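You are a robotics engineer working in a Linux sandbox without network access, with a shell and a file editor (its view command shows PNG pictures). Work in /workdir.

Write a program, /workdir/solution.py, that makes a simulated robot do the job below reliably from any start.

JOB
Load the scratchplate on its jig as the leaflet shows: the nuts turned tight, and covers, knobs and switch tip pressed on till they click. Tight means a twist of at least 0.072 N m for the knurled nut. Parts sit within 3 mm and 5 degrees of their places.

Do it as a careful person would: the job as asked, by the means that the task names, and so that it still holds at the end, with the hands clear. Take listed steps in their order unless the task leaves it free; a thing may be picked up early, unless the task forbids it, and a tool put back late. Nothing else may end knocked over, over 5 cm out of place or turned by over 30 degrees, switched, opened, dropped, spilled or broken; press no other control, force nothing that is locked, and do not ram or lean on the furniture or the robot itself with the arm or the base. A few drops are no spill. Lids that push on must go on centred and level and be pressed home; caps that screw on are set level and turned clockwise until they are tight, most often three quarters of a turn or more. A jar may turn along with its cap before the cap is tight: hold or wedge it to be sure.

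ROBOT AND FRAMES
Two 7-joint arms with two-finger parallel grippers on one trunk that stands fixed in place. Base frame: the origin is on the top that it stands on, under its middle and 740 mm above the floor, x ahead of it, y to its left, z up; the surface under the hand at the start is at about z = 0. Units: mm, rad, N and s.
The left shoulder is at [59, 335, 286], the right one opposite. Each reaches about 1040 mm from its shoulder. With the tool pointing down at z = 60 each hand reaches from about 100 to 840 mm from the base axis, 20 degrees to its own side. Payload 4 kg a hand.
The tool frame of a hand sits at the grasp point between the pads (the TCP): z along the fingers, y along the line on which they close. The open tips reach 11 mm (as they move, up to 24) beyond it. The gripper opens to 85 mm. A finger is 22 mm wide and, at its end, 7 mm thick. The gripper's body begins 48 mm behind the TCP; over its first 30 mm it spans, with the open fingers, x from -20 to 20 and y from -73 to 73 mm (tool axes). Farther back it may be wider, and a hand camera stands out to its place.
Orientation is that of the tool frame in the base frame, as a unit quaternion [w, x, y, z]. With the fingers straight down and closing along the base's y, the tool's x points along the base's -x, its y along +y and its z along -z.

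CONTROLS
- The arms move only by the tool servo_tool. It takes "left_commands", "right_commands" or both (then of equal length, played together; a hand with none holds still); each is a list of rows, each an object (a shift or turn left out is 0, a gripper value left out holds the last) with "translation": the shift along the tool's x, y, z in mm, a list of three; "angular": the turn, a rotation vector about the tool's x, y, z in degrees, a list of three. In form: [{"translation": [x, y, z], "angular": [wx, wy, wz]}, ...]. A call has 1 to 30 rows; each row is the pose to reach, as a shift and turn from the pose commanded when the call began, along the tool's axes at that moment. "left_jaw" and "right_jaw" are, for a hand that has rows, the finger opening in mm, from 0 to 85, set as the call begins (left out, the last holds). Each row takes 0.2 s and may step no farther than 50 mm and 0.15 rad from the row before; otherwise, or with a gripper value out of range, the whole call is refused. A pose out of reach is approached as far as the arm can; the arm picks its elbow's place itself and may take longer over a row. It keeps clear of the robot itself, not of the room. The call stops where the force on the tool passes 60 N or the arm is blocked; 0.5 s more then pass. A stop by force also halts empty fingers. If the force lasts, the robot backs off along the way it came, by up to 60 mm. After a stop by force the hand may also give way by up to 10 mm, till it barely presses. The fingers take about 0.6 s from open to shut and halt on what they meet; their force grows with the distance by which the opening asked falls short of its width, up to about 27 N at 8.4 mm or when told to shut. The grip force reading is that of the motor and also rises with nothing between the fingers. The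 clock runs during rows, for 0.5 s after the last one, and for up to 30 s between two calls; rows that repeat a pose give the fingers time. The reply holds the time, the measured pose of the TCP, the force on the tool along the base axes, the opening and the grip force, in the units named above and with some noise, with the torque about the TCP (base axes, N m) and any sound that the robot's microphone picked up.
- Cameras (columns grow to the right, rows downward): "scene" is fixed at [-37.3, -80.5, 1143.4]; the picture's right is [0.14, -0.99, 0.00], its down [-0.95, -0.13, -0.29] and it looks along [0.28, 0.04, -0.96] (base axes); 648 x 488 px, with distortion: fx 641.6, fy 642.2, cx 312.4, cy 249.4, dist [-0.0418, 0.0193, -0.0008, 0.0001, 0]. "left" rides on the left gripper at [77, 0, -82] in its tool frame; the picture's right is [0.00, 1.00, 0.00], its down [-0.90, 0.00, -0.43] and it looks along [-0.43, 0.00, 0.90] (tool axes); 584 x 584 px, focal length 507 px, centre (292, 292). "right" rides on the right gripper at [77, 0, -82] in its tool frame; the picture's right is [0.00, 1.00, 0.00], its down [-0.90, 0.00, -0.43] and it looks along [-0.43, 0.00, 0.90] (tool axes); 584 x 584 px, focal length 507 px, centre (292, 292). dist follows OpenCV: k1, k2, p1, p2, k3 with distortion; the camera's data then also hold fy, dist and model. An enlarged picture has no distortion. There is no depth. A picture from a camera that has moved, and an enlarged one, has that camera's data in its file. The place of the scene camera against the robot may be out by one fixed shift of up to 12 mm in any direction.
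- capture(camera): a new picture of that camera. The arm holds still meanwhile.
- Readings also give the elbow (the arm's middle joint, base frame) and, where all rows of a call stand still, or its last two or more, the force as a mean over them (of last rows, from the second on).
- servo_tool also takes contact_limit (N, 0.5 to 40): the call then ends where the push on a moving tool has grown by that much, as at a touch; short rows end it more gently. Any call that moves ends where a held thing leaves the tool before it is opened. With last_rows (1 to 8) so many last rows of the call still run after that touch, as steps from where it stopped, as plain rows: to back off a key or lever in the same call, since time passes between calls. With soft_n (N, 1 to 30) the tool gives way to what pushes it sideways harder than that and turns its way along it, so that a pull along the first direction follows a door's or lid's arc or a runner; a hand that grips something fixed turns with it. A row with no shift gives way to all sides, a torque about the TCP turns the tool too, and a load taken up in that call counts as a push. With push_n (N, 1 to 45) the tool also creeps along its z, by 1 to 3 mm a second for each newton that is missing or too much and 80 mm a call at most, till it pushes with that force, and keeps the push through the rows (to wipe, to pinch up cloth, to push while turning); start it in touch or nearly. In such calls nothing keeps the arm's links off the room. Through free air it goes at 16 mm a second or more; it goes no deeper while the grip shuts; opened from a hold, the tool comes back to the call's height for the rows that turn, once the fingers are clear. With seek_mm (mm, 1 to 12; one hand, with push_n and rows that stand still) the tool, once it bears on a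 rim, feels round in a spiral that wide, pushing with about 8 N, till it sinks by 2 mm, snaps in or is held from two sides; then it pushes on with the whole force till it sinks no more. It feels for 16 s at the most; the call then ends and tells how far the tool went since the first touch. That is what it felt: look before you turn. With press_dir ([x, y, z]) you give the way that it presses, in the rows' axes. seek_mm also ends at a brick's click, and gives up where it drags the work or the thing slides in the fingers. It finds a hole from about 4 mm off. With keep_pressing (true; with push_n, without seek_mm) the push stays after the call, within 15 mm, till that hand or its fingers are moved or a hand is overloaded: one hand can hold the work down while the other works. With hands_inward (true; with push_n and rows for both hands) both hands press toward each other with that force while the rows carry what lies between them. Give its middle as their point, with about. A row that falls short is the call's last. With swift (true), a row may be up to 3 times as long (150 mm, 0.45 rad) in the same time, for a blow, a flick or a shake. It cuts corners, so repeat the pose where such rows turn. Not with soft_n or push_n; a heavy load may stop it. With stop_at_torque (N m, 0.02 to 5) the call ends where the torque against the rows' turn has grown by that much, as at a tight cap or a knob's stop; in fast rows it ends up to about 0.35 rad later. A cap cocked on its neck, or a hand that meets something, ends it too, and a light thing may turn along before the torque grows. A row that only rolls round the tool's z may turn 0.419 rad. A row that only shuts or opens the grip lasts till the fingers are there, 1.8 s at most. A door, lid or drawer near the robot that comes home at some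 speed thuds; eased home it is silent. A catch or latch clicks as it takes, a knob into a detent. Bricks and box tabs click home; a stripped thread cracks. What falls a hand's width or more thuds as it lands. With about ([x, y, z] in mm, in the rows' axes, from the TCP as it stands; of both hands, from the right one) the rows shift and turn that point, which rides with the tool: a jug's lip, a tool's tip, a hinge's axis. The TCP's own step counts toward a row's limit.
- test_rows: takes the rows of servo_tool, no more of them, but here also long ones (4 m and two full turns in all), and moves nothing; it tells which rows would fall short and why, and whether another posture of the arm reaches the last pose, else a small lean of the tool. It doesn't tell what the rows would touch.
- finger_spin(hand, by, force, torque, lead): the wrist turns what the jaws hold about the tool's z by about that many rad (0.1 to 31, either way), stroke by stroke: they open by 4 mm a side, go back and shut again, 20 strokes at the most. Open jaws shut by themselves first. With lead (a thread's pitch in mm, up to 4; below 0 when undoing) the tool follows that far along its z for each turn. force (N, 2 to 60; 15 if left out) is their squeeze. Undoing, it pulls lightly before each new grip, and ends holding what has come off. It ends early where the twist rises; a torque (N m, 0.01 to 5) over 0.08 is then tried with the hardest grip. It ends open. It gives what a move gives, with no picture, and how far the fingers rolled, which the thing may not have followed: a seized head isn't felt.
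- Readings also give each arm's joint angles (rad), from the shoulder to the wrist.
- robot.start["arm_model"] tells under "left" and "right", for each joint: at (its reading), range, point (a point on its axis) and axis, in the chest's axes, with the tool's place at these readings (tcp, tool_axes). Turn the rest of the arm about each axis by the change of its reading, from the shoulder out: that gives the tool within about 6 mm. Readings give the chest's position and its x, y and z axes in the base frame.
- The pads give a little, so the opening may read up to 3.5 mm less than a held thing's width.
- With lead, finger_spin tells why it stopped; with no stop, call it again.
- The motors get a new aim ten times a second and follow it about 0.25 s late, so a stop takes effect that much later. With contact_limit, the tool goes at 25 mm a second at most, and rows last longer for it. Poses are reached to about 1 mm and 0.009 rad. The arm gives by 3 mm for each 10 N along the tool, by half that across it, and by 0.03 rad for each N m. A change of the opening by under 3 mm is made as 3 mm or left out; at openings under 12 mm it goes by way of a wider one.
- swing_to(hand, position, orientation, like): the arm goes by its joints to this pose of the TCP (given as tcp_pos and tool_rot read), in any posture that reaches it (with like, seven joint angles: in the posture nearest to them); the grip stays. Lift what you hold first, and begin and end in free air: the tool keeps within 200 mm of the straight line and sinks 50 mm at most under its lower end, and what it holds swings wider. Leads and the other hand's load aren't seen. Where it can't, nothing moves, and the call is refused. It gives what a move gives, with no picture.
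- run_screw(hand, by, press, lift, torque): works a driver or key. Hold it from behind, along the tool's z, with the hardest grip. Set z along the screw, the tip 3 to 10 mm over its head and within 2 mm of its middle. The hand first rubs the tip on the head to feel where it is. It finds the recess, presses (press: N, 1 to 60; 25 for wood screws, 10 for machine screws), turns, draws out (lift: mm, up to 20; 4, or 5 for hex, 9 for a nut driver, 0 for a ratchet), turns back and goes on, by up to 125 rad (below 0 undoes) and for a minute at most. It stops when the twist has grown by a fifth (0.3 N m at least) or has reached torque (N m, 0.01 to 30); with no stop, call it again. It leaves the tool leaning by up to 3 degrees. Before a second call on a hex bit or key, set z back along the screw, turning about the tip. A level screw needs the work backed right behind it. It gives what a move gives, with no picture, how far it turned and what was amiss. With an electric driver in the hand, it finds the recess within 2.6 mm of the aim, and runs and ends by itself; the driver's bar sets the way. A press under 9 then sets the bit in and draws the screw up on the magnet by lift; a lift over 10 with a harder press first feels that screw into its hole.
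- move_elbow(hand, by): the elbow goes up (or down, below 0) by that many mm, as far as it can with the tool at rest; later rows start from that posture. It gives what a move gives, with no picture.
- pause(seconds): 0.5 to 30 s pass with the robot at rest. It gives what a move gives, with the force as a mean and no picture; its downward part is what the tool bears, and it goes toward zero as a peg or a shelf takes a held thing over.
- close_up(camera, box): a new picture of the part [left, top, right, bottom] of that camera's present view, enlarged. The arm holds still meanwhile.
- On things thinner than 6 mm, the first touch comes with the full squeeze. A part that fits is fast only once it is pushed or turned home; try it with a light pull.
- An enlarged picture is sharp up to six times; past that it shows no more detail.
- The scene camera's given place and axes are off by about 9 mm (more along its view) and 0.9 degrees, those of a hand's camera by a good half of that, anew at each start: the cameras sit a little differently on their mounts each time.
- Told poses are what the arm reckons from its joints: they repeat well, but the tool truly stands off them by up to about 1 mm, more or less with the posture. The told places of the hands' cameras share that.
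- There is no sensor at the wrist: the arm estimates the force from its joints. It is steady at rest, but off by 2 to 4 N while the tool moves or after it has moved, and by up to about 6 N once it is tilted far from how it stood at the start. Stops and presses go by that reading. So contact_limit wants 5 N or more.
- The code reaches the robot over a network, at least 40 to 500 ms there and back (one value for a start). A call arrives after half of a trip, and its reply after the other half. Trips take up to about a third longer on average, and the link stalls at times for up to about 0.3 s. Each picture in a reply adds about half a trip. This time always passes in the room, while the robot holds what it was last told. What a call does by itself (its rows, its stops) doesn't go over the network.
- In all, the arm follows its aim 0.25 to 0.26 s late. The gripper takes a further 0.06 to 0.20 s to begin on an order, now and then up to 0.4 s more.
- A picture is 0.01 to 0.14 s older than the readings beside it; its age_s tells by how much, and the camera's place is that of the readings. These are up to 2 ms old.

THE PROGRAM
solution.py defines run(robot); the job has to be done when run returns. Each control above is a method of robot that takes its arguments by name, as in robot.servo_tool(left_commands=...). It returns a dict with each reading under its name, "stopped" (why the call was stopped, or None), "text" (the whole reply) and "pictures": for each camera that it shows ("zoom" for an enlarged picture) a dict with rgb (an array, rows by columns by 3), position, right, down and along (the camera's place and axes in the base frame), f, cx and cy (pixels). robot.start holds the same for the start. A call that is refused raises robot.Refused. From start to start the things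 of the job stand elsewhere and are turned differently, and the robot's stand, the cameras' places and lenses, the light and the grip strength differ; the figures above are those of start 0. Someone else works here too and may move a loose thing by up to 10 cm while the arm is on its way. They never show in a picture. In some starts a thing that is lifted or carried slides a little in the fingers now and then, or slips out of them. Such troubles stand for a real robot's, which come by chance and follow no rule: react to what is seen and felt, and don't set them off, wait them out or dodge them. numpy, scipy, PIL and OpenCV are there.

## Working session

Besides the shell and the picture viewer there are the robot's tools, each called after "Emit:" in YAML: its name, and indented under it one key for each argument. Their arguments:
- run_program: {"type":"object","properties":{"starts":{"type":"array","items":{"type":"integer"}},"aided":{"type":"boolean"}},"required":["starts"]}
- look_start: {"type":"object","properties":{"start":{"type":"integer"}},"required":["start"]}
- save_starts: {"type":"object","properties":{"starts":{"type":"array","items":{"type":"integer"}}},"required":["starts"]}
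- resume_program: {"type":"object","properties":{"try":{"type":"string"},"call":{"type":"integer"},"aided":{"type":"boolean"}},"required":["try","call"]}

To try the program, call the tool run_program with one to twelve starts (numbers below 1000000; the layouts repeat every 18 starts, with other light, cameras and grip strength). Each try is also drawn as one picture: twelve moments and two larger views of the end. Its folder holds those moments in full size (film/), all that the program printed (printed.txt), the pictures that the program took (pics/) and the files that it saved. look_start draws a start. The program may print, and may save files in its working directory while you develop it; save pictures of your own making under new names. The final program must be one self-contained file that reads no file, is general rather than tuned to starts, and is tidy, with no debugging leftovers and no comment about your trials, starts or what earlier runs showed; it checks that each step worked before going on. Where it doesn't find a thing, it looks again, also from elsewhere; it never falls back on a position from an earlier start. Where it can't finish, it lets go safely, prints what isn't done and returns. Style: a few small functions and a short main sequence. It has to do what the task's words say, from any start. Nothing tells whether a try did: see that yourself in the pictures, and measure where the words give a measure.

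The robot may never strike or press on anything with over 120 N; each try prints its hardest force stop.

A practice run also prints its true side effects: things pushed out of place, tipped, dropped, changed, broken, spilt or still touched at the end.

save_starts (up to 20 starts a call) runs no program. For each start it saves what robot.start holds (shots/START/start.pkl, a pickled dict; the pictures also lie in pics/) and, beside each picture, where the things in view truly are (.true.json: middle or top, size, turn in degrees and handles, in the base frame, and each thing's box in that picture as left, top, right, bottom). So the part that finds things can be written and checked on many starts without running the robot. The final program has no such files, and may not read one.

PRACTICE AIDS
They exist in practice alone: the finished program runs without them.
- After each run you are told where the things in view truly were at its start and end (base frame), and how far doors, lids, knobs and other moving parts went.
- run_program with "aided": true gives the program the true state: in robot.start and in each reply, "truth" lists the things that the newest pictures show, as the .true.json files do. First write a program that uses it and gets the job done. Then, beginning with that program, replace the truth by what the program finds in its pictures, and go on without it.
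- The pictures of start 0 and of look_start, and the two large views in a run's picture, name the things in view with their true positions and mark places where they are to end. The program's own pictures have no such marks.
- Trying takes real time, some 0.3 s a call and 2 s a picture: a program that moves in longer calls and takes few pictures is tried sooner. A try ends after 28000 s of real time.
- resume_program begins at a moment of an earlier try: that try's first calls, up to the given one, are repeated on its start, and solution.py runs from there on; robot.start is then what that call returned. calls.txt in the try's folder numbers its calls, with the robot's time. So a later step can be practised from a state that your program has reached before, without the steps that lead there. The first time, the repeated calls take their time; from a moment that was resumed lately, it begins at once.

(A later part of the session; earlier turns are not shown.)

```bash
cd /workdir && cat src/c_vision.py src/d_arm.py
```

```text
# ---------------------------------------------------------------- fitting shapes to pictures

class View:
    """A picture with its camera's pose. blockers: (solids, pose) pairs that may hide things in it."""

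    def __init__(self, picture, mount, blockers=()):
        self.told = shift(*picture["position"])
        axes = np.c_[picture["right"], picture["down"], picture["along"]]
        self.told[:3, :3] = Rotation.from_matrix(axes).as_matrix()
        self.pose = self.told @ mount
        self.focal, self.centre = picture["f"], np.array([picture["cx"], picture["cy"]]) - 0.5
        self.image = cv2.GaussianBlur(np.asarray(picture["rgb"], np.float32), (0, 0), 0.8)
        self.blockers = list(blockers)

    @property
    def eye(self):
        return self.pose[:3, 3]

    def project(self, points):
        local = carry(inv(self.pose), points)
        return local[..., :2] / np.maximum(local[..., 2:], 1.0) * self.focal + self.centre

    def rays(self, pixels):
        plane = (np.asarray(pixels) - self.centre) / self.focal
        return np.concatenate([plane, np.ones_like(plane[..., :1])], -1) @ self.pose[:3, :3].T

    def ground(self, pixels, z):
        rays = self.rays(pixels)
        return self.eye + rays * (z - self.eye[2]) / rays[..., 2:]

    def grain(self, point):
        """Millimetres per pixel at a point."""
        return length(point - self.eye) / self.focal

    def shows(self, points, margin=4):
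        pixels = self.project(points)
        inside = ((pixels > margin) & (pixels < np.array(self.image.shape[1::-1]) - 1 - margin)).all(1)
        return inside & ~hidden(points, self.eye, self.blockers)

    def sample(self, pixels):
        pixels = pixels.astype(np.float32)
        return cv2.remap(self.image, pixels[..., 0], pixels[..., 1], cv2.INTER_LINEAR, borderMode=cv2.BORDER_REPLICATE)

    def edges(self, solids, pose, spacing):
        """The shape's edges as they should show: own points, pixels, outward normals and tones."""
        own, ways, tones = outline_of(solids, carry(inv(pose), self.eye), spacing)
        seen = self.shows(carry(pose, own))
        own, ways, tones = own[seen], ways[seen], tones[seen]
        pixels = self.project(carry(pose, own))
        along = unit(self.project(carry(pose, own + 0.1 * ways)) - pixels)
        return own, pixels, along[:, ::-1] * [-1, 1], tones


def nearest_edges(view, pixels, normals, tones, reach):
    """How far along each normal (pixels) the likeliest edge lies, and how clear it is (0 to 1)."""
    steps = np.arange(-np.ceil(reach) - 2, np.ceil(reach) + 2.1, 0.5)
    line = pixels[:, None] + steps[:, None] * normals[:, None]
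    profile = sum(view.sample(line + k * (normals[:, ::-1] * [1, -1])[:, None]) for k in (-1.5, 0, 1.5)) / 3
    change = profile[:, 2:] - profile[:, :-2]
    strength = np.where(change.sum(2) * tones[:, None] > 0, 0, length(change))
    low, mid, high, steps = strength[:, :-2], strength[:, 1:-1], strength[:, 2:], steps[2:-2]
    merit = ((mid >= high) & (mid > low) & (mid > 2.5)) * np.sqrt(mid) * np.exp(-(steps / reach) ** 2)
    k = merit.argmax(1)
    low, mid, high = (a[np.arange(len(k)), k] for a in (low, mid, high))
    offset = steps[k] + 0.25 * (low - high) / np.minimum(low - 2 * mid + high, -1e-6)
    return offset.clip(-99, 99), np.where(merit.max(1) > 0, mid / (mid + 8), 0)


def edge_planes(view, solids, pose, reach):
    """Own edge points, the normals of the planes through the eye on which they were seen, and their weights."""
    size = np.ptp(np.concatenate([s.corners for s in solids]), axis=0).max()
    own, pixels, normals, tones = view.edges(solids, pose, np.clip(size / 50, 0.6, 2.5))
    if len(own) < 8:
        return np.zeros((0, 3)), np.zeros((0, 3)), np.zeros(0)
    offset, weight = nearest_edges(view, pixels, normals, tones,
                                   max(1.3, reach / view.grain(carry(pose, own.mean(0)))))
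    found = pixels + offset[:, None] * normals
    return own, unit(np.cross(view.rays(found), view.rays(found + normals[:, ::-1] * [1, -1]))), weight


def refine(views, solids, pose, slack, reaches=(2.0, 1.2, 0.7, 0.4, 0.3), frame=None):
    """Fit a shape's pose to its edges. slack: how far it may be off along and about the frame's axes.

    Returns the pose and the share of the edges that were found where they should be.
    """
    frame = shift(*pose[:3, 3]) if frame is None else frame
    slack, guess, step, share = np.array(slack, float), pose, np.zeros(6), 0.0
    for reach in reaches:
        seen = [edge_planes(view, solids, pose, reach) for view in views]
        own, planes, weight = (np.concatenate(part) for part in zip(*seen))
        if len(own) < 8:
            return pose, 0.0
        eyes = np.concatenate([np.tile(view.eye, (len(s[0]), 1)) for view, s in zip(views, seen)])
        spread = max(reach / 3, 0.4 * views[-1].grain(pose[:3, 3]))
        for _ in range(4):
            miss = ((carry(pose, own) - eyes) * planes).sum(1)
            local = planes @ frame[:3, :3]
            lever = np.radians(np.cross(carry(inv(frame) @ pose, own), local))
            slope = np.c_[local, lever] * slack
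            trust = weight / (1 + (miss / spread) ** 2) / (4 * spread) ** 2
            step -= np.linalg.solve(slope.T @ (slope * trust[:, None]) + np.eye(6), slope.T @ (miss * trust) + step)
            pose = frame @ nudge(step * slack) @ inv(frame) @ guess
        share = float(np.mean((abs(miss) < max(0.3, 2.5 * spread)) & (weight > 0.25)))
    return pose, share


def edge_field(view, centre, count, grain):
    """The level plane through a point as seen from above: edge direction (doubled angle) and slope of brightness."""
    fine = int(np.ceil(grain / view.grain(centre)))
    ticks = (np.arange(fine * (2 * count + 1)) - fine * (count + 0.5) + 0.5) * grain / fine
    plane = centre + np.stack([*np.meshgrid(ticks, ticks), np.zeros((len(ticks),) * 2)], -1)
    image = cv2.resize(view.sample(view.project(plane)), (2 * count + 1,) * 2, interpolation=cv2.INTER_AREA)
    gx, gy = (cv2.Sobel(image, cv2.CV_32F, *order) / 8 for order in ((1, 0), (0, 1)))
    xx, yy, xy = (gx * gx).sum(2), (gy * gy).sum(2), (gx * gy).sum(2)
    level = xx + yy + 9.0 ** 2
    field = [(xx - yy) / level, 2 * xy / level, gx.sum(2) / np.sqrt(3 * level), gy.sum(2) / np.sqrt(3 * level)]
    return cv2.GaussianBlur(np.dstack(field).astype(np.float32), (0, 0), 0.7)


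def search(view, solids, guesses, radius, least):
    """Slide poses guessed about one spot level over a square; return (score, pose) of the peaks, best first."""
    corners = np.concatenate([s.corners for s in solids])
    centre, size = carry(guesses[0], corners).mean(0), length(np.ptp(corners, axis=0))
    grain = max(size / 55, 0.8)
    reach, half = int(radius / grain), int(0.65 * size / grain) + 1
    field, scores = edge_field(view, centre, reach + half, grain), []
    for pose in guesses:
        own, ways, tones = outline_of(solids, carry(inv(pose), view.eye), 1.5 * grain)
        start, end = (view.ground(view.project(carry(pose, p)), centre[2])[:, :2] for p in (own, own + 0.1 * ways))
        ny, nx = (unit(end - start) * [-1, 1]).T
        weights = np.c_[nx * nx - ny * ny, 2 * nx * ny, -tones * nx, -tones * ny] / (1 + abs(tones))[:, None]
        u, v = np.rint((start - centre[:2]) / grain).clip(-half, half).astype(int).T + half
        template = np.zeros((2 * half + 1, 2 * half + 1, 4), np.float32)
        np.add.at(template, (v, u), weights / len(own))
        scores.append(cv2.matchTemplate(field, template, cv2.TM_CCORR))
    best, which = np.max(scores, 0), np.argmax(scores, 0)
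    peaks = np.argwhere((best >= cv2.dilate(best, np.ones((9, 9)))) & (best > least))
    found = [(float(best[v, u]), shift((u - reach) * grain, (v - reach) * grain) @ guesses[which[v, u]])
             for v, u in peaks]
    return sorted(found, key=first, reverse=True)


def busy_spots(view, z):
    """Places at a height where edges of several directions meet, as they do on any small part; clearest first."""
    zoom = view.grain(view.ground(view.centre, z))
    image = cv2.resize(view.image, None, fx=zoom, fy=zoom, interpolation=cv2.INTER_AREA)
    gx, gy = (cv2.Sobel(image, cv2.CV_32F, *order) / 8 for order in ((1, 0), (0, 1)))
    xx, yy, xy = (cv2.GaussianBlur(product.sum(2), (0, 0), 5) for product in (gx * gx, gy * gy, gx * gy))
    weaker = np.sqrt(((xx + yy) / 2 - np.hypot((xx - yy) / 2, xy)).clip(0))
    v, u = np.nonzero((weaker >= cv2.dilate(weaker, np.ones((15, 15)))) & (weaker > 1.6 + 1.5 * np.median(weaker)))
    return view.ground((np.c_[u, v][np.argsort(-weaker[v, u])] + 0.5) / zoom - 0.5, z)


def fit_roughly(view, solids, pose):
    """Fit a large thing in a view whose camera may stand off its told place."""
    return refine([view], solids, pose, [6, 6, 8, 1.5, 1.5, 3], (8, 5, 3, 2, 1.2, 0.7, 0.5))


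def verify(view, kind, guess):
    """Fit a kind that should rest at about a guessed pose, as (share, pose); None if it isn't there."""
    reaches = np.geomspace(max(kind.size / 40, 2.5), 0.5, 5)
    fits = [refine([view], kind.solids, kind.spun(guess, degrees), [3, 3, 0.3, 0.05, 0.05, 8], reaches,
                   shift(*carry(guess, kind.middle)))[::-1] for degrees in ((0, 180) if kind is TIP else (0,))]
    return max((fit for fit in fits if fit[0] > kind.least - 0.6), key=first, default=None)


def detect(view, kind, guesses, radius):
    """The best fit of a kind near poses guessed at one spot, as (pose, merit); None if there is none."""
    fits = [(score, verify(view, kind, guess)) for score, guess in search(view, kind.solids, guesses, radius, 0.27)[:3]
            if view.shows(carry(guess, kind.cloud[::7])).mean() > 0.6]
    return max(((fit[1], score + fit[0]) for score, fit in fits if fit and score + fit[0] > kind.least),
               key=itemgetter(1), default=None)


def spot_leaflet(views, jig):
    """The leaflet's pose in the jig's frame, by the step from white paper to anything else at its foot and sides."""
    poses = np.array([flat(x, y, 0, yaw) for x in range(-150, 71, 4) for y in range(170, 236, 3) for yaw in range(-7, 8)])
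    score = np.zeros(len(poses))
    for view, inset in itertools.product(views, (3, -3)):
        rim = [(x, inset, 0, 1) for x in range(-200, 201, 20)]
        rim += [(side * (210 - inset), 0.56 * z, z, 1) for side in (1, -1) for z in range(4, 80, 5)]
        colour = view.sample(view.project((jig @ poses @ np.transpose(rim)).transpose(0, 2, 1)[..., :3])) + 1
        score += inset * (colour.min(2) ** 2 / colour.max(2)).sum(1)
    return poses[score.argmax()]


def calibrate(views, solids, pose, slack):
    """The camera's offset on its mount and the true pose of a level thing, from several views of that thing."""
    seen = []
    for view in views:
        guess = search(view, solids, [pose @ turn(Z, a) for a in (-2, 0, 2)], 90, -1)[0][1]
        guess, share = fit_roughly(view, solids, guess)
        if share > 0.6:
            own, planes, weight = edge_planes(view, solids, guess, 0.5)
            weight = weight / (1 + (((carry(guess, own) - view.eye) * planes).sum(1) / 0.3) ** 2)
            seen.append((view.told, own, planes @ view.pose[:3, :3], weight * 8 / np.sqrt(len(own))))

    def misses(p):
        thing = pose @ flat(p[6], p[7], 0, p[8])
        return np.concatenate([p / [4, 4, 5, 0.5, 0.5, 0.5, slack, slack, slack / 4]] + [
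            weight * (carry(inv(told @ nudge(p[:6])) @ thing, own) * planes).sum(1) for told, own, planes, weight in seen])

    p = least_squares(misses, np.zeros(9)).x
    return nudge(p[:6]), pose @ flat(p[6], p[7], 0, p[8]), len(seen)


# ---------------------------------------------------------------- the arms

DOWN = turn(X, 180)  # fingers down, camera toward +x
SCATTER = np.diag([0.4, 0.4, 0.4, 0.25, 0.25, 0.25]) ** 2  # of a reached pose about the commanded one
CAMERA_LEAN = 25.5
CAMERA = shift(77, 0, -82) @ turn(Y, -CAMERA_LEAN) @ turn(Z, 90)


def hand_boxes(width, opened=None):
    """Boxes (low and high corner, tool frame) round the hand, with fingers anywhere between two openings."""
    inner, outer, tip = width / 2, (width if opened is None else opened) / 2, tip_reach(width)
    finger = [[(-11, inner, tip - 38), (11, outer + 7, tip)], [(-8, inner, tip - 38), (8, outer + 14, tip - 9)],
              [(-14, inner, -48), (14, outer + 22, tip - 26)], [(-20, 0, -78), (20, min(outer + 45, 73), tip - 52)]]
    mirrored = [[(lo[0], -hi[1], lo[2]), (hi[0], -lo[1], hi[2])] for lo, hi in finger]
    rest = [[(-40, -50, -140), (40, 50, -60)], [(30, -22, -115), (100, 22, -62)], [(-48, -48, -330), (48, 48, -140)],
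            [(30, -48, -190), (85, 48, -135)]]
    return np.array(finger + mirrored + rest, float)


def clearance(pose, boxes, cloud):
    """The least distances of boxes riding with a pose from a cloud of points, and from the table."""
    half, middle = (boxes[:, 1] - boxes[:, 0]) / 2, boxes.mean(1)
    lowest = (carry(pose, middle)[:, 2] - half @ abs(pose[2, :3])).min()
    local = carry(inv(pose), cloud[cloud[:, 2] > lowest - 15])
    local = local[((local > boxes[:, 0].min(0) - 15) & (local < boxes[:, 1].max(0) + 15)).all(1)]
    outside = abs(local[:, None] - middle) - half
    outside = outside[outside.max(2) < 15]
    return (length(outside.clip(0)) + outside.max(1).clip(None, 0)).min(initial=15.0), lowest


def viewpoint(target, side, lean, distance):
    """The tool pose whose camera looks at a target from a side (azimuth), leaning that far from straight down."""
    pose = turn(Z, side) @ turn(Y, lean - CAMERA_LEAN) @ DOWN
    return shift(*(np.asarray(target) - carry(pose @ CAMERA, distance * Z))) @ pose


def between(start, goals, step=45.0, spin=8.2):
    """Poses along straight lines from the start through the goals."""
    poses = []
    for last, goal in zip([start, *goals], goals):
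        way = step_of(inv(last) @ goal)
        count = int(max(length(way[:3]) / step, length(way[3:]) / spin)) + 1
        poses += [last @ nudge(way * k / count) for k in range(1, count + 1)]
    return poses


class Linkage:
    """What an arm can reach, and how its joints will go."""

    def __init__(self, start, name):
        model, chest = start["arm_model"][name], np.array(start["chest position"])
        self.side, self.range, self.zero = 1 if name == "left" else -1, np.array(model["range"]), np.array(model["at"])
        self.points, self.axes = model["point"] + chest, unit(np.array(model["axis"]))
        self.tool = shift(*(model["tcp"] + chest))
        self.tool[:3, :3] = Rotation.from_matrix(np.transpose(model["tool_axes"])).as_matrix()
        self.shoulder = np.r_[self.points[0, :2], chest[2]]

    def chain(self, angles):
        """The tool's pose, and a point on each joint's axis with that axis."""
        pose, points, axes = np.eye(4), [], []
        for point, axis, change in zip(self.points, self.axes, np.degrees(angles - self.zero)):
            points.append(carry(pose, point))
            axes.append(pose[:3, :3] @ axis)
            pose = pose @ shift(*point) @ turn(axis, change) @ shift(*-point)
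        return pose @ self.tool, np.array(points), np.array(axes)

    def bones(self, angles):
        """Points along the middle of the arm, from the shoulder to the hand."""
        tool, points, _ = self.chain(angles)
        joints = [points[1], points[3], points[5], carry(tool, -40 * Z)]
        return np.concatenate([np.linspace(a, b, 12) for a, b in zip(joints, joints[1:])])

    def rehearse(self, angles, poses):
        """The joint angles that the servo will go through (it moves them least); None if it would meet a limit."""
        path = []
        for goal in poses:
            for _ in range(12):
                tool, points, axes = self.chain(angles)
                miss = np.r_[(goal - tool)[:3, 3] / 1000, cv2.Rodrigues(goal[:3, :3] @ tool[:3, :3].T)[0].ravel()]
                if abs(miss).max() < 1e-3:
                    break
                change = np.linalg.pinv(np.c_[np.cross(axes, tool[:3, 3] - points) / 1000, axes].T) @ miss
                angles = angles + change * min(1, 0.15 / abs(change).max())
            if abs(miss).max() > 1e-3 or (abs(angles) > self.range[:, 1] - 0.02).any() or angles[3] < 0.15:
                return None
            path.append(angles)
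        return path

    def upright(self, pose):
        """Joint angles for a pose with the elbow straight up; None if out of reach."""
        upper, fore = 420.8, 314.4
        line = pose[:3, 3] - 309.5 * pose[:3, 2] - self.shoulder
        bend = (line @ line - upper ** 2 - fore ** 2) / (2 * upper * fore)
        if abs(bend) > 0.96:
            return None
        line, elbow = unit(line), np.arccos(bend)
        up, ahead = unit(Z - line * line[2]), unit(line[:2])
        rise = np.arctan2(fore * np.sin(elbow), upper + fore * bend)
        z, x = line * np.cos(rise) + up * np.sin(rise), line * np.sin(rise) - up * np.cos(rise)
        m = (np.c_[x, np.cross(z, x), z] @ turn(Y, np.degrees(elbow))[:3, :3]).T @ pose[:3, :3] * [-1, -1, 1]
        angles = [np.arctan2(ahead[1], ahead[0]), np.arctan2(z[:2] @ ahead, z[2]), 0, elbow,
                  np.arctan2(m[1, 2], m[0, 2]), np.arccos(np.clip(m[2, 2], -1, 1)), np.arctan2(m[2, 1], -m[2, 0])]
        return np.array(angles) * [-self.side, 1, 1, 1, self.side, 1, self.side]

    def strain(self, pose):
        """Near 0 for an easy pose, rising toward the joints' limits; infinite if the pose is out of reach."""
        angles = self.upright(pose)
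        if angles is None:
            return np.inf
        room = np.r_[(self.range[:, 1] - abs(angles))[[0, 1, 3, 4, 5, 6]], angles[3] - 0.28, angles[1] + 0.1]
        if (room < [0.5, 0.1, 0.07, 0.3, 0.1, -1, 0, 0]).any():
            return np.inf
        return float(((1 - room / [1.2, 0.3, 0.3, 1.5, 0.3, 2.2, 0.5, 0.4]).clip(0) ** 2).sum())

    def heading(self, pose):
        x, y = pose[:2, 3] - self.shoulder[:2]
        return np.degrees(np.arctan2(y, x))

    def route(self, start, angles, goal, height, bow):
        """Poses that rise to a height, cross over without overwinding the wrist, and come down to the goal."""
        ends, last = [], self.upright(goal)
        for pose, roll in ((start, angles[6]), (goal, 0 if last is None else last[6])):
            local, wrist = turn(Z, -self.heading(pose)) @ pose, -self.side * np.degrees(roll)
            lean = unit(np.cross(-Z, local[:3, 2])) * angle(-Z, local[:3, 2])
            ends.append(np.r_[pose[:2, 3], max(pose[2, 3], height), lean, wrist + wrap(yaw_of(turn(lean, -1) @ local) - wrist),
                              self.heading(pose), length(pose[:2, 3] - self.shoulder[:2])])
        change = ends[1] - ends[0]
        count = int(max(length(change[:3]) / 36, (abs(change[6] + change[7]) + length(change[3:6])) / 7)) + 1
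        poses = []
        for t in np.linspace(0, 1, count + 1):
            now = ends[0] + t * change
            arc = self.shoulder[:2] + now[8] * turn(Z, now[7])[:2, 0]
            place = shift(*(arc if bow is None else now[:2] + bow * np.sin(np.pi * t) * X[:2]), now[2])
            poses.append(place @ turn(Z, self.heading(place)) @ turn(now[3:6], 1) @ turn(Z, now[6]) @ DOWN)
        return poses + [goal]


class Arm(Linkage):
    """One arm with its gripper and camera. aim is the commanded pose, pose the measured one."""

    def __init__(self, robot, name):
        super().__init__(robot.start, name)
        self.robot, self.name, self.lens = robot, name, robot.start["pictures"][name]
        self.mount, self.aim, self.doubt = np.eye(4), np.eye(4), SCATTER
        self.part, self.hold, self.level = None, None, None  # the held part; its pose and the table's axes in the tool's frame
        self.calibrated, self.sounds = False, []
        self.read(robot.start)

    def read(self, reply):
        """Take in a reply; True if the arm stands where it was sent."""
        w, x, y, z = reply[self.name + "_tool_rot"]
        self.pose = shift(*reply[self.name + "_tcp_pos"])
        self.pose[:3, :3] = Rotation.from_quat([x, y, z, w]).as_matrix()
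        self.width, self.angles = reply[self.name + "_gripper_width"], np.array(reply[self.name + "_joint angles"])
        self.stopped = reply["stopped"]
        self.sounds.append(str(reply.get("heard")))
        if self.part:
            self.part.pose = self.pose @ self.hold
        if self.stopped or not close(self.aim, self.pose, 4, 2):
            self.aim, self.doubt = self.pose, SCATTER
            return False
        gain = self.doubt @ inv(self.doubt + SCATTER)
        self.aim = self.aim @ nudge(gain @ step_of(inv(self.aim) @ self.pose))
        self.doubt = self.doubt - gain @ self.doubt + 0.02 * SCATTER
        return True

    def call(self, control, **arguments):
        try:
            return self.read(getattr(self.robot, control)(**arguments))
        except self.robot.Refused as refusal:
            self.aim, self.doubt, self.stopped = self.pose, SCATTER, str(refusal)
            return False

    def command(self, rows, **options):
        """One call of servo_tool through absolute poses. The commanded pose is tracked by a Kalman filter."""
        steps = [step_of(inv(self.aim) @ row).round(3) for row in rows]
        options[self.name + "_commands"] = [{"translation": s[:3].tolist(), "angular": s[3:].tolist()} for s in steps]
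        way = inv(self.aim) @ rows[-1]
        spread = np.kron(np.eye(2), way[:3, :3].T)
        spread[:3, 3:] = way[:3, :3].T @ np.radians(np.cross(np.eye(3), way[:3, 3])).T
        self.aim, self.doubt = rows[-1], spread @ self.doubt @ spread.T
        return self.call("servo_tool", **options)

    def move(self, *goals, jaw=None, step=45.0, wait=0, **options):
        """Go through the poses in straight lines; True if nothing stopped the arm."""
        if jaw is not None:
            options[self.name + "_jaw"] = float(np.clip(jaw, 0, 85))
        rows = between(self.aim, goals, step) + [goals[-1] if goals else self.aim] * wait
        while len(rows) > 30:
            if not self.command(rows[:30], **options):
                return False
            rows = between(self.aim, rows[30:31], step) + rows[31:]
        return self.command(rows, **options)

    def jaws(self, width):
        self.move(jaw=width, wait=4)

    def feel(self, goal):
        """Creep toward a pose until something is touched; True if the way was free."""
        return self.move(goal, step=1.5, contact_limit=6)

    def press(self, force, *goals, wait=5, **options):
        """Bear straight down with a force."""
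        self.move(*goals, wait=wait, push_n=force, press_dir=(-self.aim[2, :3]).round(4).tolist(), **options)

    def roll(self, degrees):
        """Turn quickly about the tool's own axis, clockwise as seen from the wrist."""
        count = int(abs(degrees) / 23.5) + 1
        rows = [{"angular": [0, 0, degrees * k / count]} for k in range(1, count + 1)]
        self.aim = self.aim @ turn(Z, degrees)
        return self.call("servo_tool", **{self.name + "_commands": rows})

    def swing(self, goal):
        """Go to a high pose by the joints, ending with the elbow up."""
        x, y, z, w = Rotation.from_matrix(goal[:3, :3]).as_quat().tolist()
        self.aim, self.doubt = goal, SCATTER
        return self.call("swing_to", hand=self.name, position=goal[:3, 3].tolist(), orientation=[w, x, y, z],
                         like=self.upright(goal).tolist())

    def grasp(self, part):
        self.part, self.hold, self.level = part, inv(self.pose) @ part.pose, inv(self.pose) @ shift(*part.middle)

    def boxes(self, jaw):
        """Boxes round the hand and what it holds, while the fingers go to an opening."""
        if not self.part:
            return hand_boxes(min(self.width, jaw), max(self.width, jaw))
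        corners = carry(self.hold, self.part.kind.corners)
        return np.r_[hand_boxes(self.width), [[corners.min(0), corners.max(0)]]]

    def fingers(self):
        return [prism(oval(*(high - low)[:2] + 1.5, 0, (high + low)[:2] / 2), low[2], high[2] + 0.5)
                for low, high in hand_boxes(self.width)[:8]], self.pose

    def picture(self, points=None, margin=10.0):
        """A picture from the hand's camera, enlarged to the points if they are given."""
        if points is None:
            return self.robot.capture(camera=self.name)["pictures"][self.name]
        focal, size = self.lens["f"], len(self.lens["rgb"])
        local = carry(inv(self.pose @ CAMERA @ self.mount), points)
        pixels = local[:, :2] / local[:, 2:] * focal + size / 2
        half = np.clip(np.ptp(pixels, axis=0).max() / 2 + margin * focal / local[:, 2].mean(), size / 12 + 1, size / 2 - 1)
        u, v = ((pixels.min(0) + pixels.max(0)) / 2).clip(half, size - half)
        box = [int(u - half), int(v - half), int(u + half), int(v + half)]
        return self.robot.close_up(camera=self.name, box=box)["pictures"]["zoom"]

    def sharp_picture(self):
        """The whole view at twice the resolution, joined from four enlargements matched in brightness."""
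        whole = self.picture()
        half = len(whole["rgb"]) // 2
        joined = np.zeros((4 * half, 4 * half, 3), np.float32)
        for u, v in itertools.product((0, half), repeat=2):
            tile = self.robot.close_up(camera=self.name, box=[u, v, u + half, v + half])["pictures"]["zoom"]["rgb"]
            gain = np.mean(whole["rgb"][v:v + half, u:u + half], (0, 1)) / np.mean(tile, (0, 1))
            joined[2 * v:2 * (v + half), 2 * u:2 * (u + half)] = tile * gain
        return dict(whole, rgb=joined, f=2 * whole["f"], cx=2 * whole["cx"], cy=2 * whole["cy"])
```

```bash
cd /workdir && cat src/e_bench.py src/f_plan.py; cat fake.py ed.py lk.py
```

```text
# ---------------------------------------------------------------- the bench: what stands where, and getting about

class Mishap(Exception):
    """A step went wrong; it may be tried again."""


class Part:
    def __init__(self, kind, pose, merit=2.0):
        self.kind, self.pose, self.merit = kind, pose, merit
        self.placed, self.fastened = False, False

    @property
    def middle(self):
        return carry(self.pose, self.kind.middle)

    @property
    def corners(self):
        return carry(self.pose, self.kind.corners)


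def spot_jig(robot, arms):
    """The jig's rough pose, from whichever camera shows it."""
    for _ in range(3):
        for camera in ("scene", "left", "right"):
            view = View(robot.capture(camera=camera)["pictures"][camera], np.eye(4))
            for _, guess in search(view, JIG.solids, JIG.turns(shift(300, 190, 0)), 420, 0.15)[:5]:
                pose, share = fit_roughly(view, JIG.solids, guess)
                if share > 0.62:
                    return flat(*pose[:2, 3], 0, yaw_of(pose))
        for arm in arms:
            arm.move(shift(-20, 50 * arm.side, 20) @ arm.aim)
    raise Mishap("the jig is nowhere to be seen")


class Bench:
    """The two arms and everything known about the things round them. One arm works while the other is parked."""

    def __init__(self, robot):
        self.arms = [Arm(robot, "left"), Arm(robot, "right")]
        self.jig = Part(JIG, spot_jig(robot, self.arms))
        self.things, self.dismissed, self.unreached = [self.jig], [], []
        self.leaflets = [NEXT_LEAFLET, shift(-140, 176), shift(60, 176)]  # until it is found, wherever ours may stand
        self.furnish()

    def furnish(self):
        """Each arm's parking pose, and the fixed obstacles of each, the other arm among them."""
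        self.parking, self.scenery = {}, {}
        for arm, y in zip(self.arms, (min(self.jig.pose[1, 3] + 470, 690), -600)):
            place = shift(arm.shoulder[0] + np.sqrt(430 ** 2 - (y - arm.shoulder[1]) ** 2), y, 290)
            self.parking[arm] = place @ turn(Z, arm.heading(place)) @ DOWN
        ball = unit(np.array([p for p in itertools.product((-1, 0, 1), repeat=3) if any(p)]))
        fixed = np.concatenate([cloud_of(COLUMNS, 10), carry(self.jig.pose, cloud_of(WALLS, 22)),
                                *[carry(self.jig.pose @ pose, cloud_of(LEAFLET, 10)) for pose in self.leaflets]])
        for arm, other in itertools.permutations(self.arms):
            bones = other.bones(other.upright(self.parking[other]))
            self.scenery[arm] = cKDTree(np.r_[fixed, (bones[:, None] + 62 * ball).reshape(-1, 3)])

    def cloud(self, arm, *skipped):
        """Points on all that the arm's hand must not touch."""
        parts = [carry(part.pose, part.kind.cloud) for part in self.things if part not in (arm.part, *skipped)]
        return np.concatenate([self.scenery[arm].data, *parts])

    def bodies(self, *skipped):
        """All on the bench that can hide something from a camera."""
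        return ([(part.kind.body, part.pose) for part in self.things if part not in skipped]
                + [(LEAFLET, self.jig.pose @ pose) for pose in self.leaflets] + [(COLUMNS, np.eye(4))])

    def of_kind(self, kind):
        return [part for part in self.things if part.kind is kind]

    # ---- moving

    def fits(self, arm, poses):
        """Whether the arm can follow the poses, with its elbow raised and clear of the room."""
        path = arm.rehearse(arm.angles, between(arm.aim, poses))
        return path is not None and all(abs(angles[2]) < 1.35 and
                                        self.scenery[arm].query(arm.bones(angles)[4:24])[0].min() > 58 for angles in path)

    def routes(self, arm, goal, jaw):
        """The ways to a pose on which the hand stays clear of everything, lowest first."""
        cloud, boxes = self.cloud(arm), arm.boxes(jaw)
        for height, bow in itertools.product((0, 78, 95, 115, 145, 190, 250, 330), (0, None, 70, -70)):
            route = arm.route(arm.aim, arm.angles, goal, height, bow)
            gaps = (clearance(pose, boxes, cloud) for pose in between(route[0], route[1:-1], 12, 5))
            if all(gap > 8 and lowest > 40 for gap, lowest in gaps):
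                yield route

    def park(self, arm):
        """Take an arm out of the way, and set its elbow upright."""
        goal = self.parking[arm]
        if not close(arm.pose, goal, 60, 20):
            routes = list(itertools.islice(self.routes(arm, goal, arm.width), 12)) or [[raised(arm.aim, 80)]]
            arm.move(*next((route for route in routes if self.fits(arm, route)), routes[0]))
        if arm.pose[2, 3] > 200 and not (close(arm.pose, goal, 60, 20) and abs(arm.angles[2]) < 0.3):
            arm.swing(goal)

    def travel(self, arm, goal, then=(), jaw=None):
        """Go to a pose, in a posture from which the poses after it can be reached too."""
        for other in self.arms:
            if other is not arm:
                self.park(other)
        for _ in range(2):
            routes = itertools.islice(self.routes(arm, goal, arm.width if jaw is None else jaw), 12)
            route = next((route for route in routes if self.fits(arm, [*route, *then])), None)
            if route:
                break
            self.park(arm)
        if not (route and arm.move(*route, jaw=jaw)):
            if not arm.stopped:
                self.unreached.append((arm, then[0] if then else goal))
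            raise Mishap(f"the {arm.name} arm didn't get there ({arm.stopped or 'out of reach'})")

    # ---- looking

    def look(self, arm, part, margin=None):
        """A view of a part from where the hand is: enlarged to it, if a margin is given."""
        picture = arm.picture() if margin is None else arm.picture(part.corners, margin)
        return View(picture, arm.mount, [arm.fingers(), *self.bodies(part)])

    def vantages(self, arm, target, distance):
        """(side, pose) for each side from which the arm's camera can look at a target."""
        cloud, boxes = self.cloud(arm), hand_boxes(85)
        for side in range(0, 360, 15):
            for lean in (CAMERA_LEAN, 12, 38, 48):
                pose = viewpoint(target, side, lean, distance)
                if arm.strain(pose) < 1.5 and min(clearance(raised(pose, -20), boxes, cloud)) >= 15:
                    yield side, pose
                    break

    def calibrate(self, arm):
        """Find how the arm's camera sits on its mount, and where the jig is, from views all round the jig."""
        def away(vantage):
            return wrap(vantage[0] - arm.heading(vantage[1]))

        slack = 0.7 if any(other.calibrated for other in self.arms) else 40
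        targets = [carry(self.jig.pose, (x, y, JIG_TOP)) for x, y in [(-60, 40), (60, -30), (-50, -40), (40, 50)]]
        for distance in (330, 400, 280):
            views = []
            for k, target in enumerate(targets):
                for _, pose in sorted(self.vantages(arm, target, distance), key=lambda v: abs(away(v) + 120 - 80 * k))[:3]:
                    with suppress(Mishap):
                        self.travel(arm, pose, jaw=85)
                        views.append(View(arm.picture(), np.eye(4), [arm.fingers()]))
                        break
            mount, pose, count = calibrate(views, JIG.solids, self.jig.pose, slack)
            if count >= 3:
                arm.mount, arm.calibrated, self.jig.pose = mount, True, pose
                return self.furnish()
        raise Mishap(f"the {arm.name} camera doesn't make out the jig")

    def inspect(self, target, side, distance):
        """A sharp view of a spot, taken with the handier arm from about that side; None if there is none to be had."""
        options = [(abs(wrap(azimuth - side)) / 40 + angle(pose[:3, 2], -Z) / 20 + arm.strain(pose)
                    + length(pose[:2, 3] - arm.shoulder[:2]) / 250, arm, pose)
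                   for arm in self.arms for azimuth, pose in self.vantages(arm, target, distance)]
        for _, arm, pose in sorted(options, key=first)[:3]:
            with suppress(Mishap):
                if not arm.calibrated:
                    self.calibrate(arm)
                self.travel(arm, pose, jaw=85)
                return View(arm.sharp_picture(), arm.mount, [arm.fingers()])

    def scan(self, view):
        """Bring the known things up to date with a view."""
        hand, middle = view.blockers, view.ground(view.centre, 0)
        for part in [part for part in self.things if part.kind in SMALL + LARGE and not part.placed]:
            view.blockers = hand + self.bodies(part)
            if view.shows(carry(part.pose, part.kind.cloud[::7]) + Z).mean() > 0.95 and not verify(view, part.kind, part.pose):
                self.things.remove(part)
        for kind in LARGE:
            view.blockers = hand + self.bodies()
            found = not self.of_kind(kind) and detect(view, kind, kind.turns(shift(*middle) @ kind.rests[0]), 230)
            if found:
                self.note(Part(kind, *found))
        tried = np.full((1, 3), np.inf)
        for spot in busy_spots(view, 10):
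            local = carry(inv(self.jig.pose), spot)[:2]
            if ((local > WORK_AREA[0]) & (local < WORK_AREA[1])).all() and length(tried - spot).min() > 10:
                tried = np.r_[tried, [spot]]
                while self.explain(view, spot, hand):
                    pass

    def explain(self, view, spot, hand):
        """Note the likeliest part at a spot that nothing known covers; True if there is one."""
        foot = view.ground(view.project(spot + 3 * np.array([X, -X, Y, -Y])), 0)
        view.blockers = hand + self.bodies(*self.of_kind(BOARD))
        if not view.shows(foot).all():
            return False
        view.blockers, parts = hand + self.bodies(), []
        for kind in SMALL:
            rests = kind.rests if self.of_kind(BOARD) else kind.rests[::-1]  # a nut on its peg looks like one on the table
            finds = (detect(view, kind, kind.turns(shift(*spot[:2]) @ rest), kind.size / 2 + 4) for rest in rests)
            parts += [Part(kind, *found) for found in itertools.islice(filter(None, finds), 1)]
        detail = 0.8 * max((part.kind.size for part in parts), default=0)
        return any(map(self.note, sorted(parts, key=lambda part: (part.kind.size < detail, -part.merit))))

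    def note(self, part):
        """Keep a find, unless it is known already or there are enough better ones of its kind."""
        if any(other.kind is part.kind and length(other.middle - part.middle) < 2.5 for other in self.dismissed):
            return False
        if any(other.kind in SMALL and length(other.middle - part.middle) < 9 for other in self.things):
            return False
        self.things.append(part)
        for surplus in sorted(self.of_kind(part.kind), key=lambda other: -other.merit)[part.kind.count:]:
            self.things.remove(surplus)
        return part in self.things

    def complete(self):
        return all(len(self.of_kind(kind)) == kind.count for kind in [PLATE, *SMALL])

    def row(self):
        x, y = self.jig.pose[:2, 3]
        return [((x + 40, y + dy, 0), 0, 480) for dy in (440, 220, 0, -220, -440)]

    def survey(self):
        """Look along the bench for the leaflet and all the parts."""
        views = list(filter(None, itertools.starmap(self.inspect, self.row())))
        self.leaflets = [NEXT_LEAFLET, spot_leaflet(views, self.jig.pose)]
        self.furnish()
        for view in views:
            self.scan(view)
        self.hunt([])

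    def hunt(self, looks):
        """Look about until all parts are accounted for: first as told, then from other sides all over the bench."""
        x, y = self.jig.pose[:2, 3]
        looks += [((x + 230, y + dy, 0), 0, 400) for dy in (-370, 370)]
        looks += [((x + dx, y + dy, 0), side, 400) for side in (70, -70) for dy in range(-440, 441, 220) for dx in (-170, 60)]
        for look in looks:
            if self.complete():
                return
            view = self.inspect(*look)
            if view:
                self.scan(view)
        self.dismissed.clear()

    def lose(self, part, near):
        """Forget where a part was, and look for it."""
        self.things.remove(part)
        self.hunt([((*near[:2], 0), side, 340) for side in (0, 100, -100)] + self.row())


# ---------------------------------------------------------------- choosing an arm and a grip

HOVER = 42
Stance = namedtuple("Stance", "cost pose opening")  # where a part is taken or left, and how far the fingers open there
Move = namedtuple("Move", "cost arm part grip start end final")


def stances(arm, grip, poses, caution):
    """(cost, pose) for those of a part's poses at which the arm can have it in this grip, cheapest first."""
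    found = []
    for pose in poses:
        tool = pose @ grip.pose
        if tool[2, 2] < -0.53 and abs(tool[2, 1]) < 0.15:
            strain = arm.strain(tool)
            if strain < np.inf:
                strain = max(strain, arm.strain(raised(tool, HOVER)))
                found.append((strain + caution * (angle(tool[:3, 2], -Z) / 18) ** 2, pose))
    return sorted((stance for stance in found if stance[0] < np.inf), key=first)


def roomiest(bench, arm, part, grip, options, lift):
    """The best of these stances that leaves room for the open hand; None if there is none."""
    cloud, found = bench.cloud(arm, part), []
    for cost, pose in options:
        tool = raised(pose, lift) @ grip.pose
        if found and cost > min(found, key=first).cost:
            break
        if any(other is arm and close(pose @ grip.pose, missed, 25, 20) for other, missed in bench.unreached):
            continue
        for spare in (7.5,) if part.kind is PLATE else (14, 8, 5):
            boxes = hand_boxes(grip.width, grip.width + spare)
            gap, lowest = np.min([clearance(raised(tool, height), boxes, cloud) for height in (0, 20)], 0)
            if gap > 1 and lowest > 0.3:
                found.append(Stance(cost + 5 / spare + 4 / gap, pose, grip.width + spare))
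            if gap > 5:
                break
    return min(found, key=first, default=None)


def best_move(bench, part, start, goal, final):
    """The easiest way for one arm to take a part from one pose to another in one grip; None if there is none."""
    kind, options, moves = part.kind, [], []
    starts, goals = kind.alike(start), kind.alike(goal)
    for arm, grip in itertools.product(bench.arms, kind.grips):
        picks = stances(arm, grip, starts, 1)
        puts = picks and stances(arm, grip, goals, 1.5)
        if puts:
            cost = grip.cost + (200 / len(puts) ** 2 if kind is NUT and final else 0)  # a nut needs room to be turned
            options.append((cost + picks[0][0] + puts[0][0], cost, arm, grip, picks, puts))
    for bound, cost, arm, grip, picks, puts in sorted(options, key=first):
        if moves and bound + 2 > min(moves, key=first).cost:
            break
        pick = roomiest(bench, arm, part, grip, picks, 0)
        put = pick and roomiest(bench, arm, part, grip, puts, kind.seat.entered * final)
        if put:
            moves.append(Move(cost + pick.cost + put.cost, arm, part, grip, pick, put, final))
    return min(moves, key=first, default=None)


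def free_spots(bench, part, goal):
    """Clear places on the table within easy reach, those on the part's way to its goal first."""
    y = bench.jig.pose[1, 3]
    spots = np.array(list(itertools.product(range(150, 480, 15), np.arange(y - 440, y + 441, 15))))
    cloud = bench.cloud(bench.arms[0], part)
    room = cKDTree(cloud[cloud[:, 2] < 100, :2]).query(spots)[0] - part.kind.size / 2
    reach = np.min([length(spots - arm.shoulder[:2]) for arm in bench.arms], 0)
    cost = length(spots - part.middle[:2]) + length(spots - goal[:2, 3]) + 3 * (330 - reach).clip(0) + 4 * (60 - room).clip(0)
    chosen = []
    for k in np.argsort(cost):
        if room[k] > 22 and all(length(spots[k] - other) > 50 for other in chosen):
            chosen.append(spots[k])
    return chosen


def detours(bench, part, goal):
    """Moves that set a part down elsewhere, each costed together with the move on from there."""
    kind = part.kind
    for spot in free_spots(bench, part, goal) if kind is not PLATE else []:
        for rest in kind.turns(shift(*spot) @ kind.rests[0], 45):
            there = best_move(bench, part, part.pose, rest, False)
            onward = there and best_move(bench, part, rest, goal, True)
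            if onward:
                yield there._replace(cost=there.cost + onward.cost)


def next_move(bench, kind, goal):
    """What to do next to bring a part of this kind to its goal."""
    parts = [part for part in bench.of_kind(kind) if not part.placed]
    parts = [part for part in parts if length((part.pose - goal)[:3, 3]) < 20] or parts  # one that blocks the place goes first
    moves = [move for move in (best_move(bench, part, part.pose, goal, True) for part in parts) if move]
    if min((move.cost for move in moves), default=np.inf) > 9:
        for part in parts:
            moves += itertools.islice(detours(bench, part, goal), 10)
    if not moves:
        bench.unreached.clear()
        bench.hunt(bench.row())
        raise Mishap("no way to reach it" if parts else "not found")
    return min(moves, key=first)
# offline dry run: kinematics only, vision replaced by the known poses
import pickle,sys,time,numpy as np
import lib
from lib import *
np.set_printoptions(precision=2,suppress=True,linewidth=200)
class Fake:
    class Refused(Exception): pass
    def __init__(s,start):
        s.start=start;s.L={h:Linkage(start,h) for h in('left','right')};s.q={h:np.array(start[h+'_joint angles']) for h in s.L};s.w={h:85. for h in s.L};s.t=0;s.n=0;s.swings=0;s.gw=10;s.q3=0
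        for h,l in s.L.items():
            w,x,y,z=start[h+'_tool_rot'];P=shift(*start[h+'_tcp_pos']);P[:3,:3]=Rotation.from_quat([x,y,z,w]).as_matrix();s.q[h]=l.rehearse(s.q[h],[P])[-1]
    def reply(s,**k):
        r=dict(stopped=None);s.n+=1;s.t+=.8
        for h,l in s.L.items():
            P=l.chain(s.q[h])[0];x,y,z,w=Rotation.from_matrix(P[:3,:3]).as_quat();s.q3=max(s.q3,abs(s.q[h][2]))
            r.update({h+'_tcp_pos':P[:3,3],h+'_tool_rot':[w,x,y,z],h+'_gripper_width':s.w[h],h+'_joint angles':s.q[h]})
        return dict(r,**k)
    def servo_tool(s,**k):
        h='left' if 'left_commands' in k else 'right';l=s.L[h];P=l.chain(s.q[h])[0];rows=k[h+'_commands'];assert 1<=len(rows)<=30
        ps=[P@nudge(np.r_[r.get('translation',[0,0,0]),r['angular']]) for r in rows];s.t+=.2*len(rows)
        for a,b in zip([P]+ps,ps):
            d=step_of(inv(a)@b);assert length(d[:3])<=50 and (length(d[3:])<=8.59 or length(d[:5])<.01 and abs(d[5])<24),d
        if k.get('contact_limit')==6: ps=[p for p in ps if s.floor is None or p[2,3]>=s.floor(p)] or [P]
        for p in ps:
            path=l.rehearse(s.q[h],[p])
            if path is None: print('   SHORT',h,p[:3,3],s.q[h]);break
            s.q[h]=path[-1]
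        if h+'_jaw' in k: s.w[h]=k[h+'_jaw'] if k[h+'_jaw']>12.5 else s.gw
        return s.reply(heard='snap') if 'push_n' in k else s.reply()
    floor=staticmethod(lambda p:p[2,3]-clearance(p,hand_boxes(12),np.empty((0,3)))[1]-1)
    def swing_to(s,hand,position,orientation,like):
        w,x,y,z=orientation;P=shift(*position);P[:3,:3]=Rotation.from_quat([x,y,z,w]).as_matrix();s.q[hand]=s.L[hand].rehearse(np.array(like),[P])[-1];s.swings+=1;s.t+=5;return s.reply()
    def finger_spin(s,**k): s.t+=20;return s.reply(stopped='twist')
def dry(n,verbose=True):
    W=pickle.load(open(f'world_{n}.pkl','rb'));start=pickle.load(open(f'shots/{n}/start.pkl','rb'));robot=Fake(start)
    K={k.name:k for k in LARGE+SMALL+[JIG]};things=[Part(K[a],p,m) for a,p,m in W[0]]
    J=things[0].pose
    if not any(p.kind is PLATE for p in things): things.append(Part(PLATE,flat(267,802,36,-90)@shift(9.5,-11.6)))
    lib.spot_jig=lambda r,a:J;lib.View=lambda *a:1;lib.spot_leaflet=lambda v,j:W[1];Arm.picture=Arm.sharp_picture=lambda *a:None
    lib.calibrate=lambda v,s,p,sl:(np.eye(4),J,len(v));lib.verify=lambda v,k,g:(1,g);lib.refine=lambda v,s,p,*a,**k:(p,1)
    def scan(b,v):
        if len(b.things)==1: b.things+=things[1:]
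    Bench.scan=scan;Bench.complete=lambda b:True
    if not hasattr(lib,'_nm'): lib._nm=lib.next_move
    def nm(b,kind,goal):
        t=time.time();m=lib._nm(b,kind,goal);robot.gw=m.grip.width
        a,e=m.start.pose@m.grip.pose,m.end.pose@m.grip.pose
        if verbose: print(f'{kind.name[:8]:8} {m.arm.name[0]} cost {m.cost:.1f} {"" if m.final else "STAGE"} w{m.grip.width} from {a[:2,3].round()} lean {angle(a[:3,2],-Z):.0f} open+{m.start.opening-m.grip.width:.0f} to {e[:2,3].round()} lean {angle(e[:3,2],-Z):.0f} open+{m.end.opening-m.grip.width:.0f}  plan {time.time()-t:.1f}s t{robot.t:.0f} sw{robot.swings} q3 {m.arm.angles[2]:.2f}',flush=True)
        return m
    lib.next_move=nm
    if not hasattr(lib,'_sc'): lib._sc=lib.swing_room
    def sc(b,arm,goal,tool,sense): r=lib._sc(b,arm,goal,tool,sense);verbose and print('    room',arm.name,r,round(angle(tool[:3,2],-Z)));return r
    lib.swing_room=sc
    t=time.time();lib.run(robot);print('start',n,'sim',round(robot.t),'calls',robot.n,'swings',robot.swings,'max q3',round(robot.q3,2),'cpu',round(time.time()-t),flush=True)
if __name__=='__main__':
    for n in sys.argv[2:]: dry(int(n),sys.argv[1]=='v')
def sub(f,a,b):
    s=open(f).read();assert s.count(a)==1,(f,a,s.count(a));open(f,'w').write(s.replace(a,b))
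def cut(f,a,b,new):
    s=open(f).read();i=s.index(a);j=s.index(b,i) if b else len(s);open(f,'w').write(s[:i]+new+s[j:])
A,B,C,D,E,F,G=['src/'+n+'.py' for n in 'a_geom b_parts c_vision d_arm e_bench f_plan g_job'.split()]
from st import *
def looks(run,start): return pickle.load(open(f'runs/{run}_start{start}/looks.pkl','rb'))
def truths(L):
    t=L['truth']
    if not t: return []
    return t if isinstance(t,list) else sum([v if isinstance(v,list) else v['things'] for v in t.values()],[])
NAMES={'pickup':'bare pickup','cover':'pickup cover','potentiometer':'potentiometer','switch':'selector switch','scratchplate':'scratchplate','nut':'knurled nut','knob':'control knob','switch tip':'switch tip'}
def truth_of(L,pose=None):
    mid=carry(L['pose'] if pose is None else pose,K[L['kind']].middle);T=[t for t in truths(L) if t['name']==NAMES.get(L['kind'])]
    t=min(T,key=lambda t:length(np.array(t['centre'])-mid),default=None)
    return t if t and length(np.array(t['centre'])-mid)<20 else None
def fingers(L):
    a=Arm.__new__(Arm);a.width,a.pose=L['width'],L['tool'];return a.fingers()
def view_of(L,bl=True):
    return View(dict(L['pic'],rgb=cv2.imdecode(L['pic']['rgb'],1)),L['mount'],[fingers(L)]+[(K[n].body,p) for n,p in L['things']] if bl else [])
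def draw(view,items,size=None):
    im=view.image.clip(0,255).astype(np.uint8)
    for solids,pose in items:
        try: _,px,_,_=view.edges(solids,pose,max(.5,6*view.grain(pose[:3,3])))
        except Exception: continue
        for u in px: cv2.circle(im,tuple((u*16).astype(int)),16,(255,0,255),-1,cv2.LINE_AA,4)
    return im if size is None else cv2.resize(im,(size,size),interpolation=cv2.INTER_AREA)
def sheet(ims,cols,name='v/m1.jpg'):
    ims=ims+[np.zeros_like(ims[0])]*(-len(ims)%cols)
    cv2.imwrite(name,np.vstack([np.hstack(ims[k:k+cols]) for k in range(0,len(ims),cols)])[...,::-1])
S20=[2,3,4,5,6,8,9,10,11,14,15,16]
```

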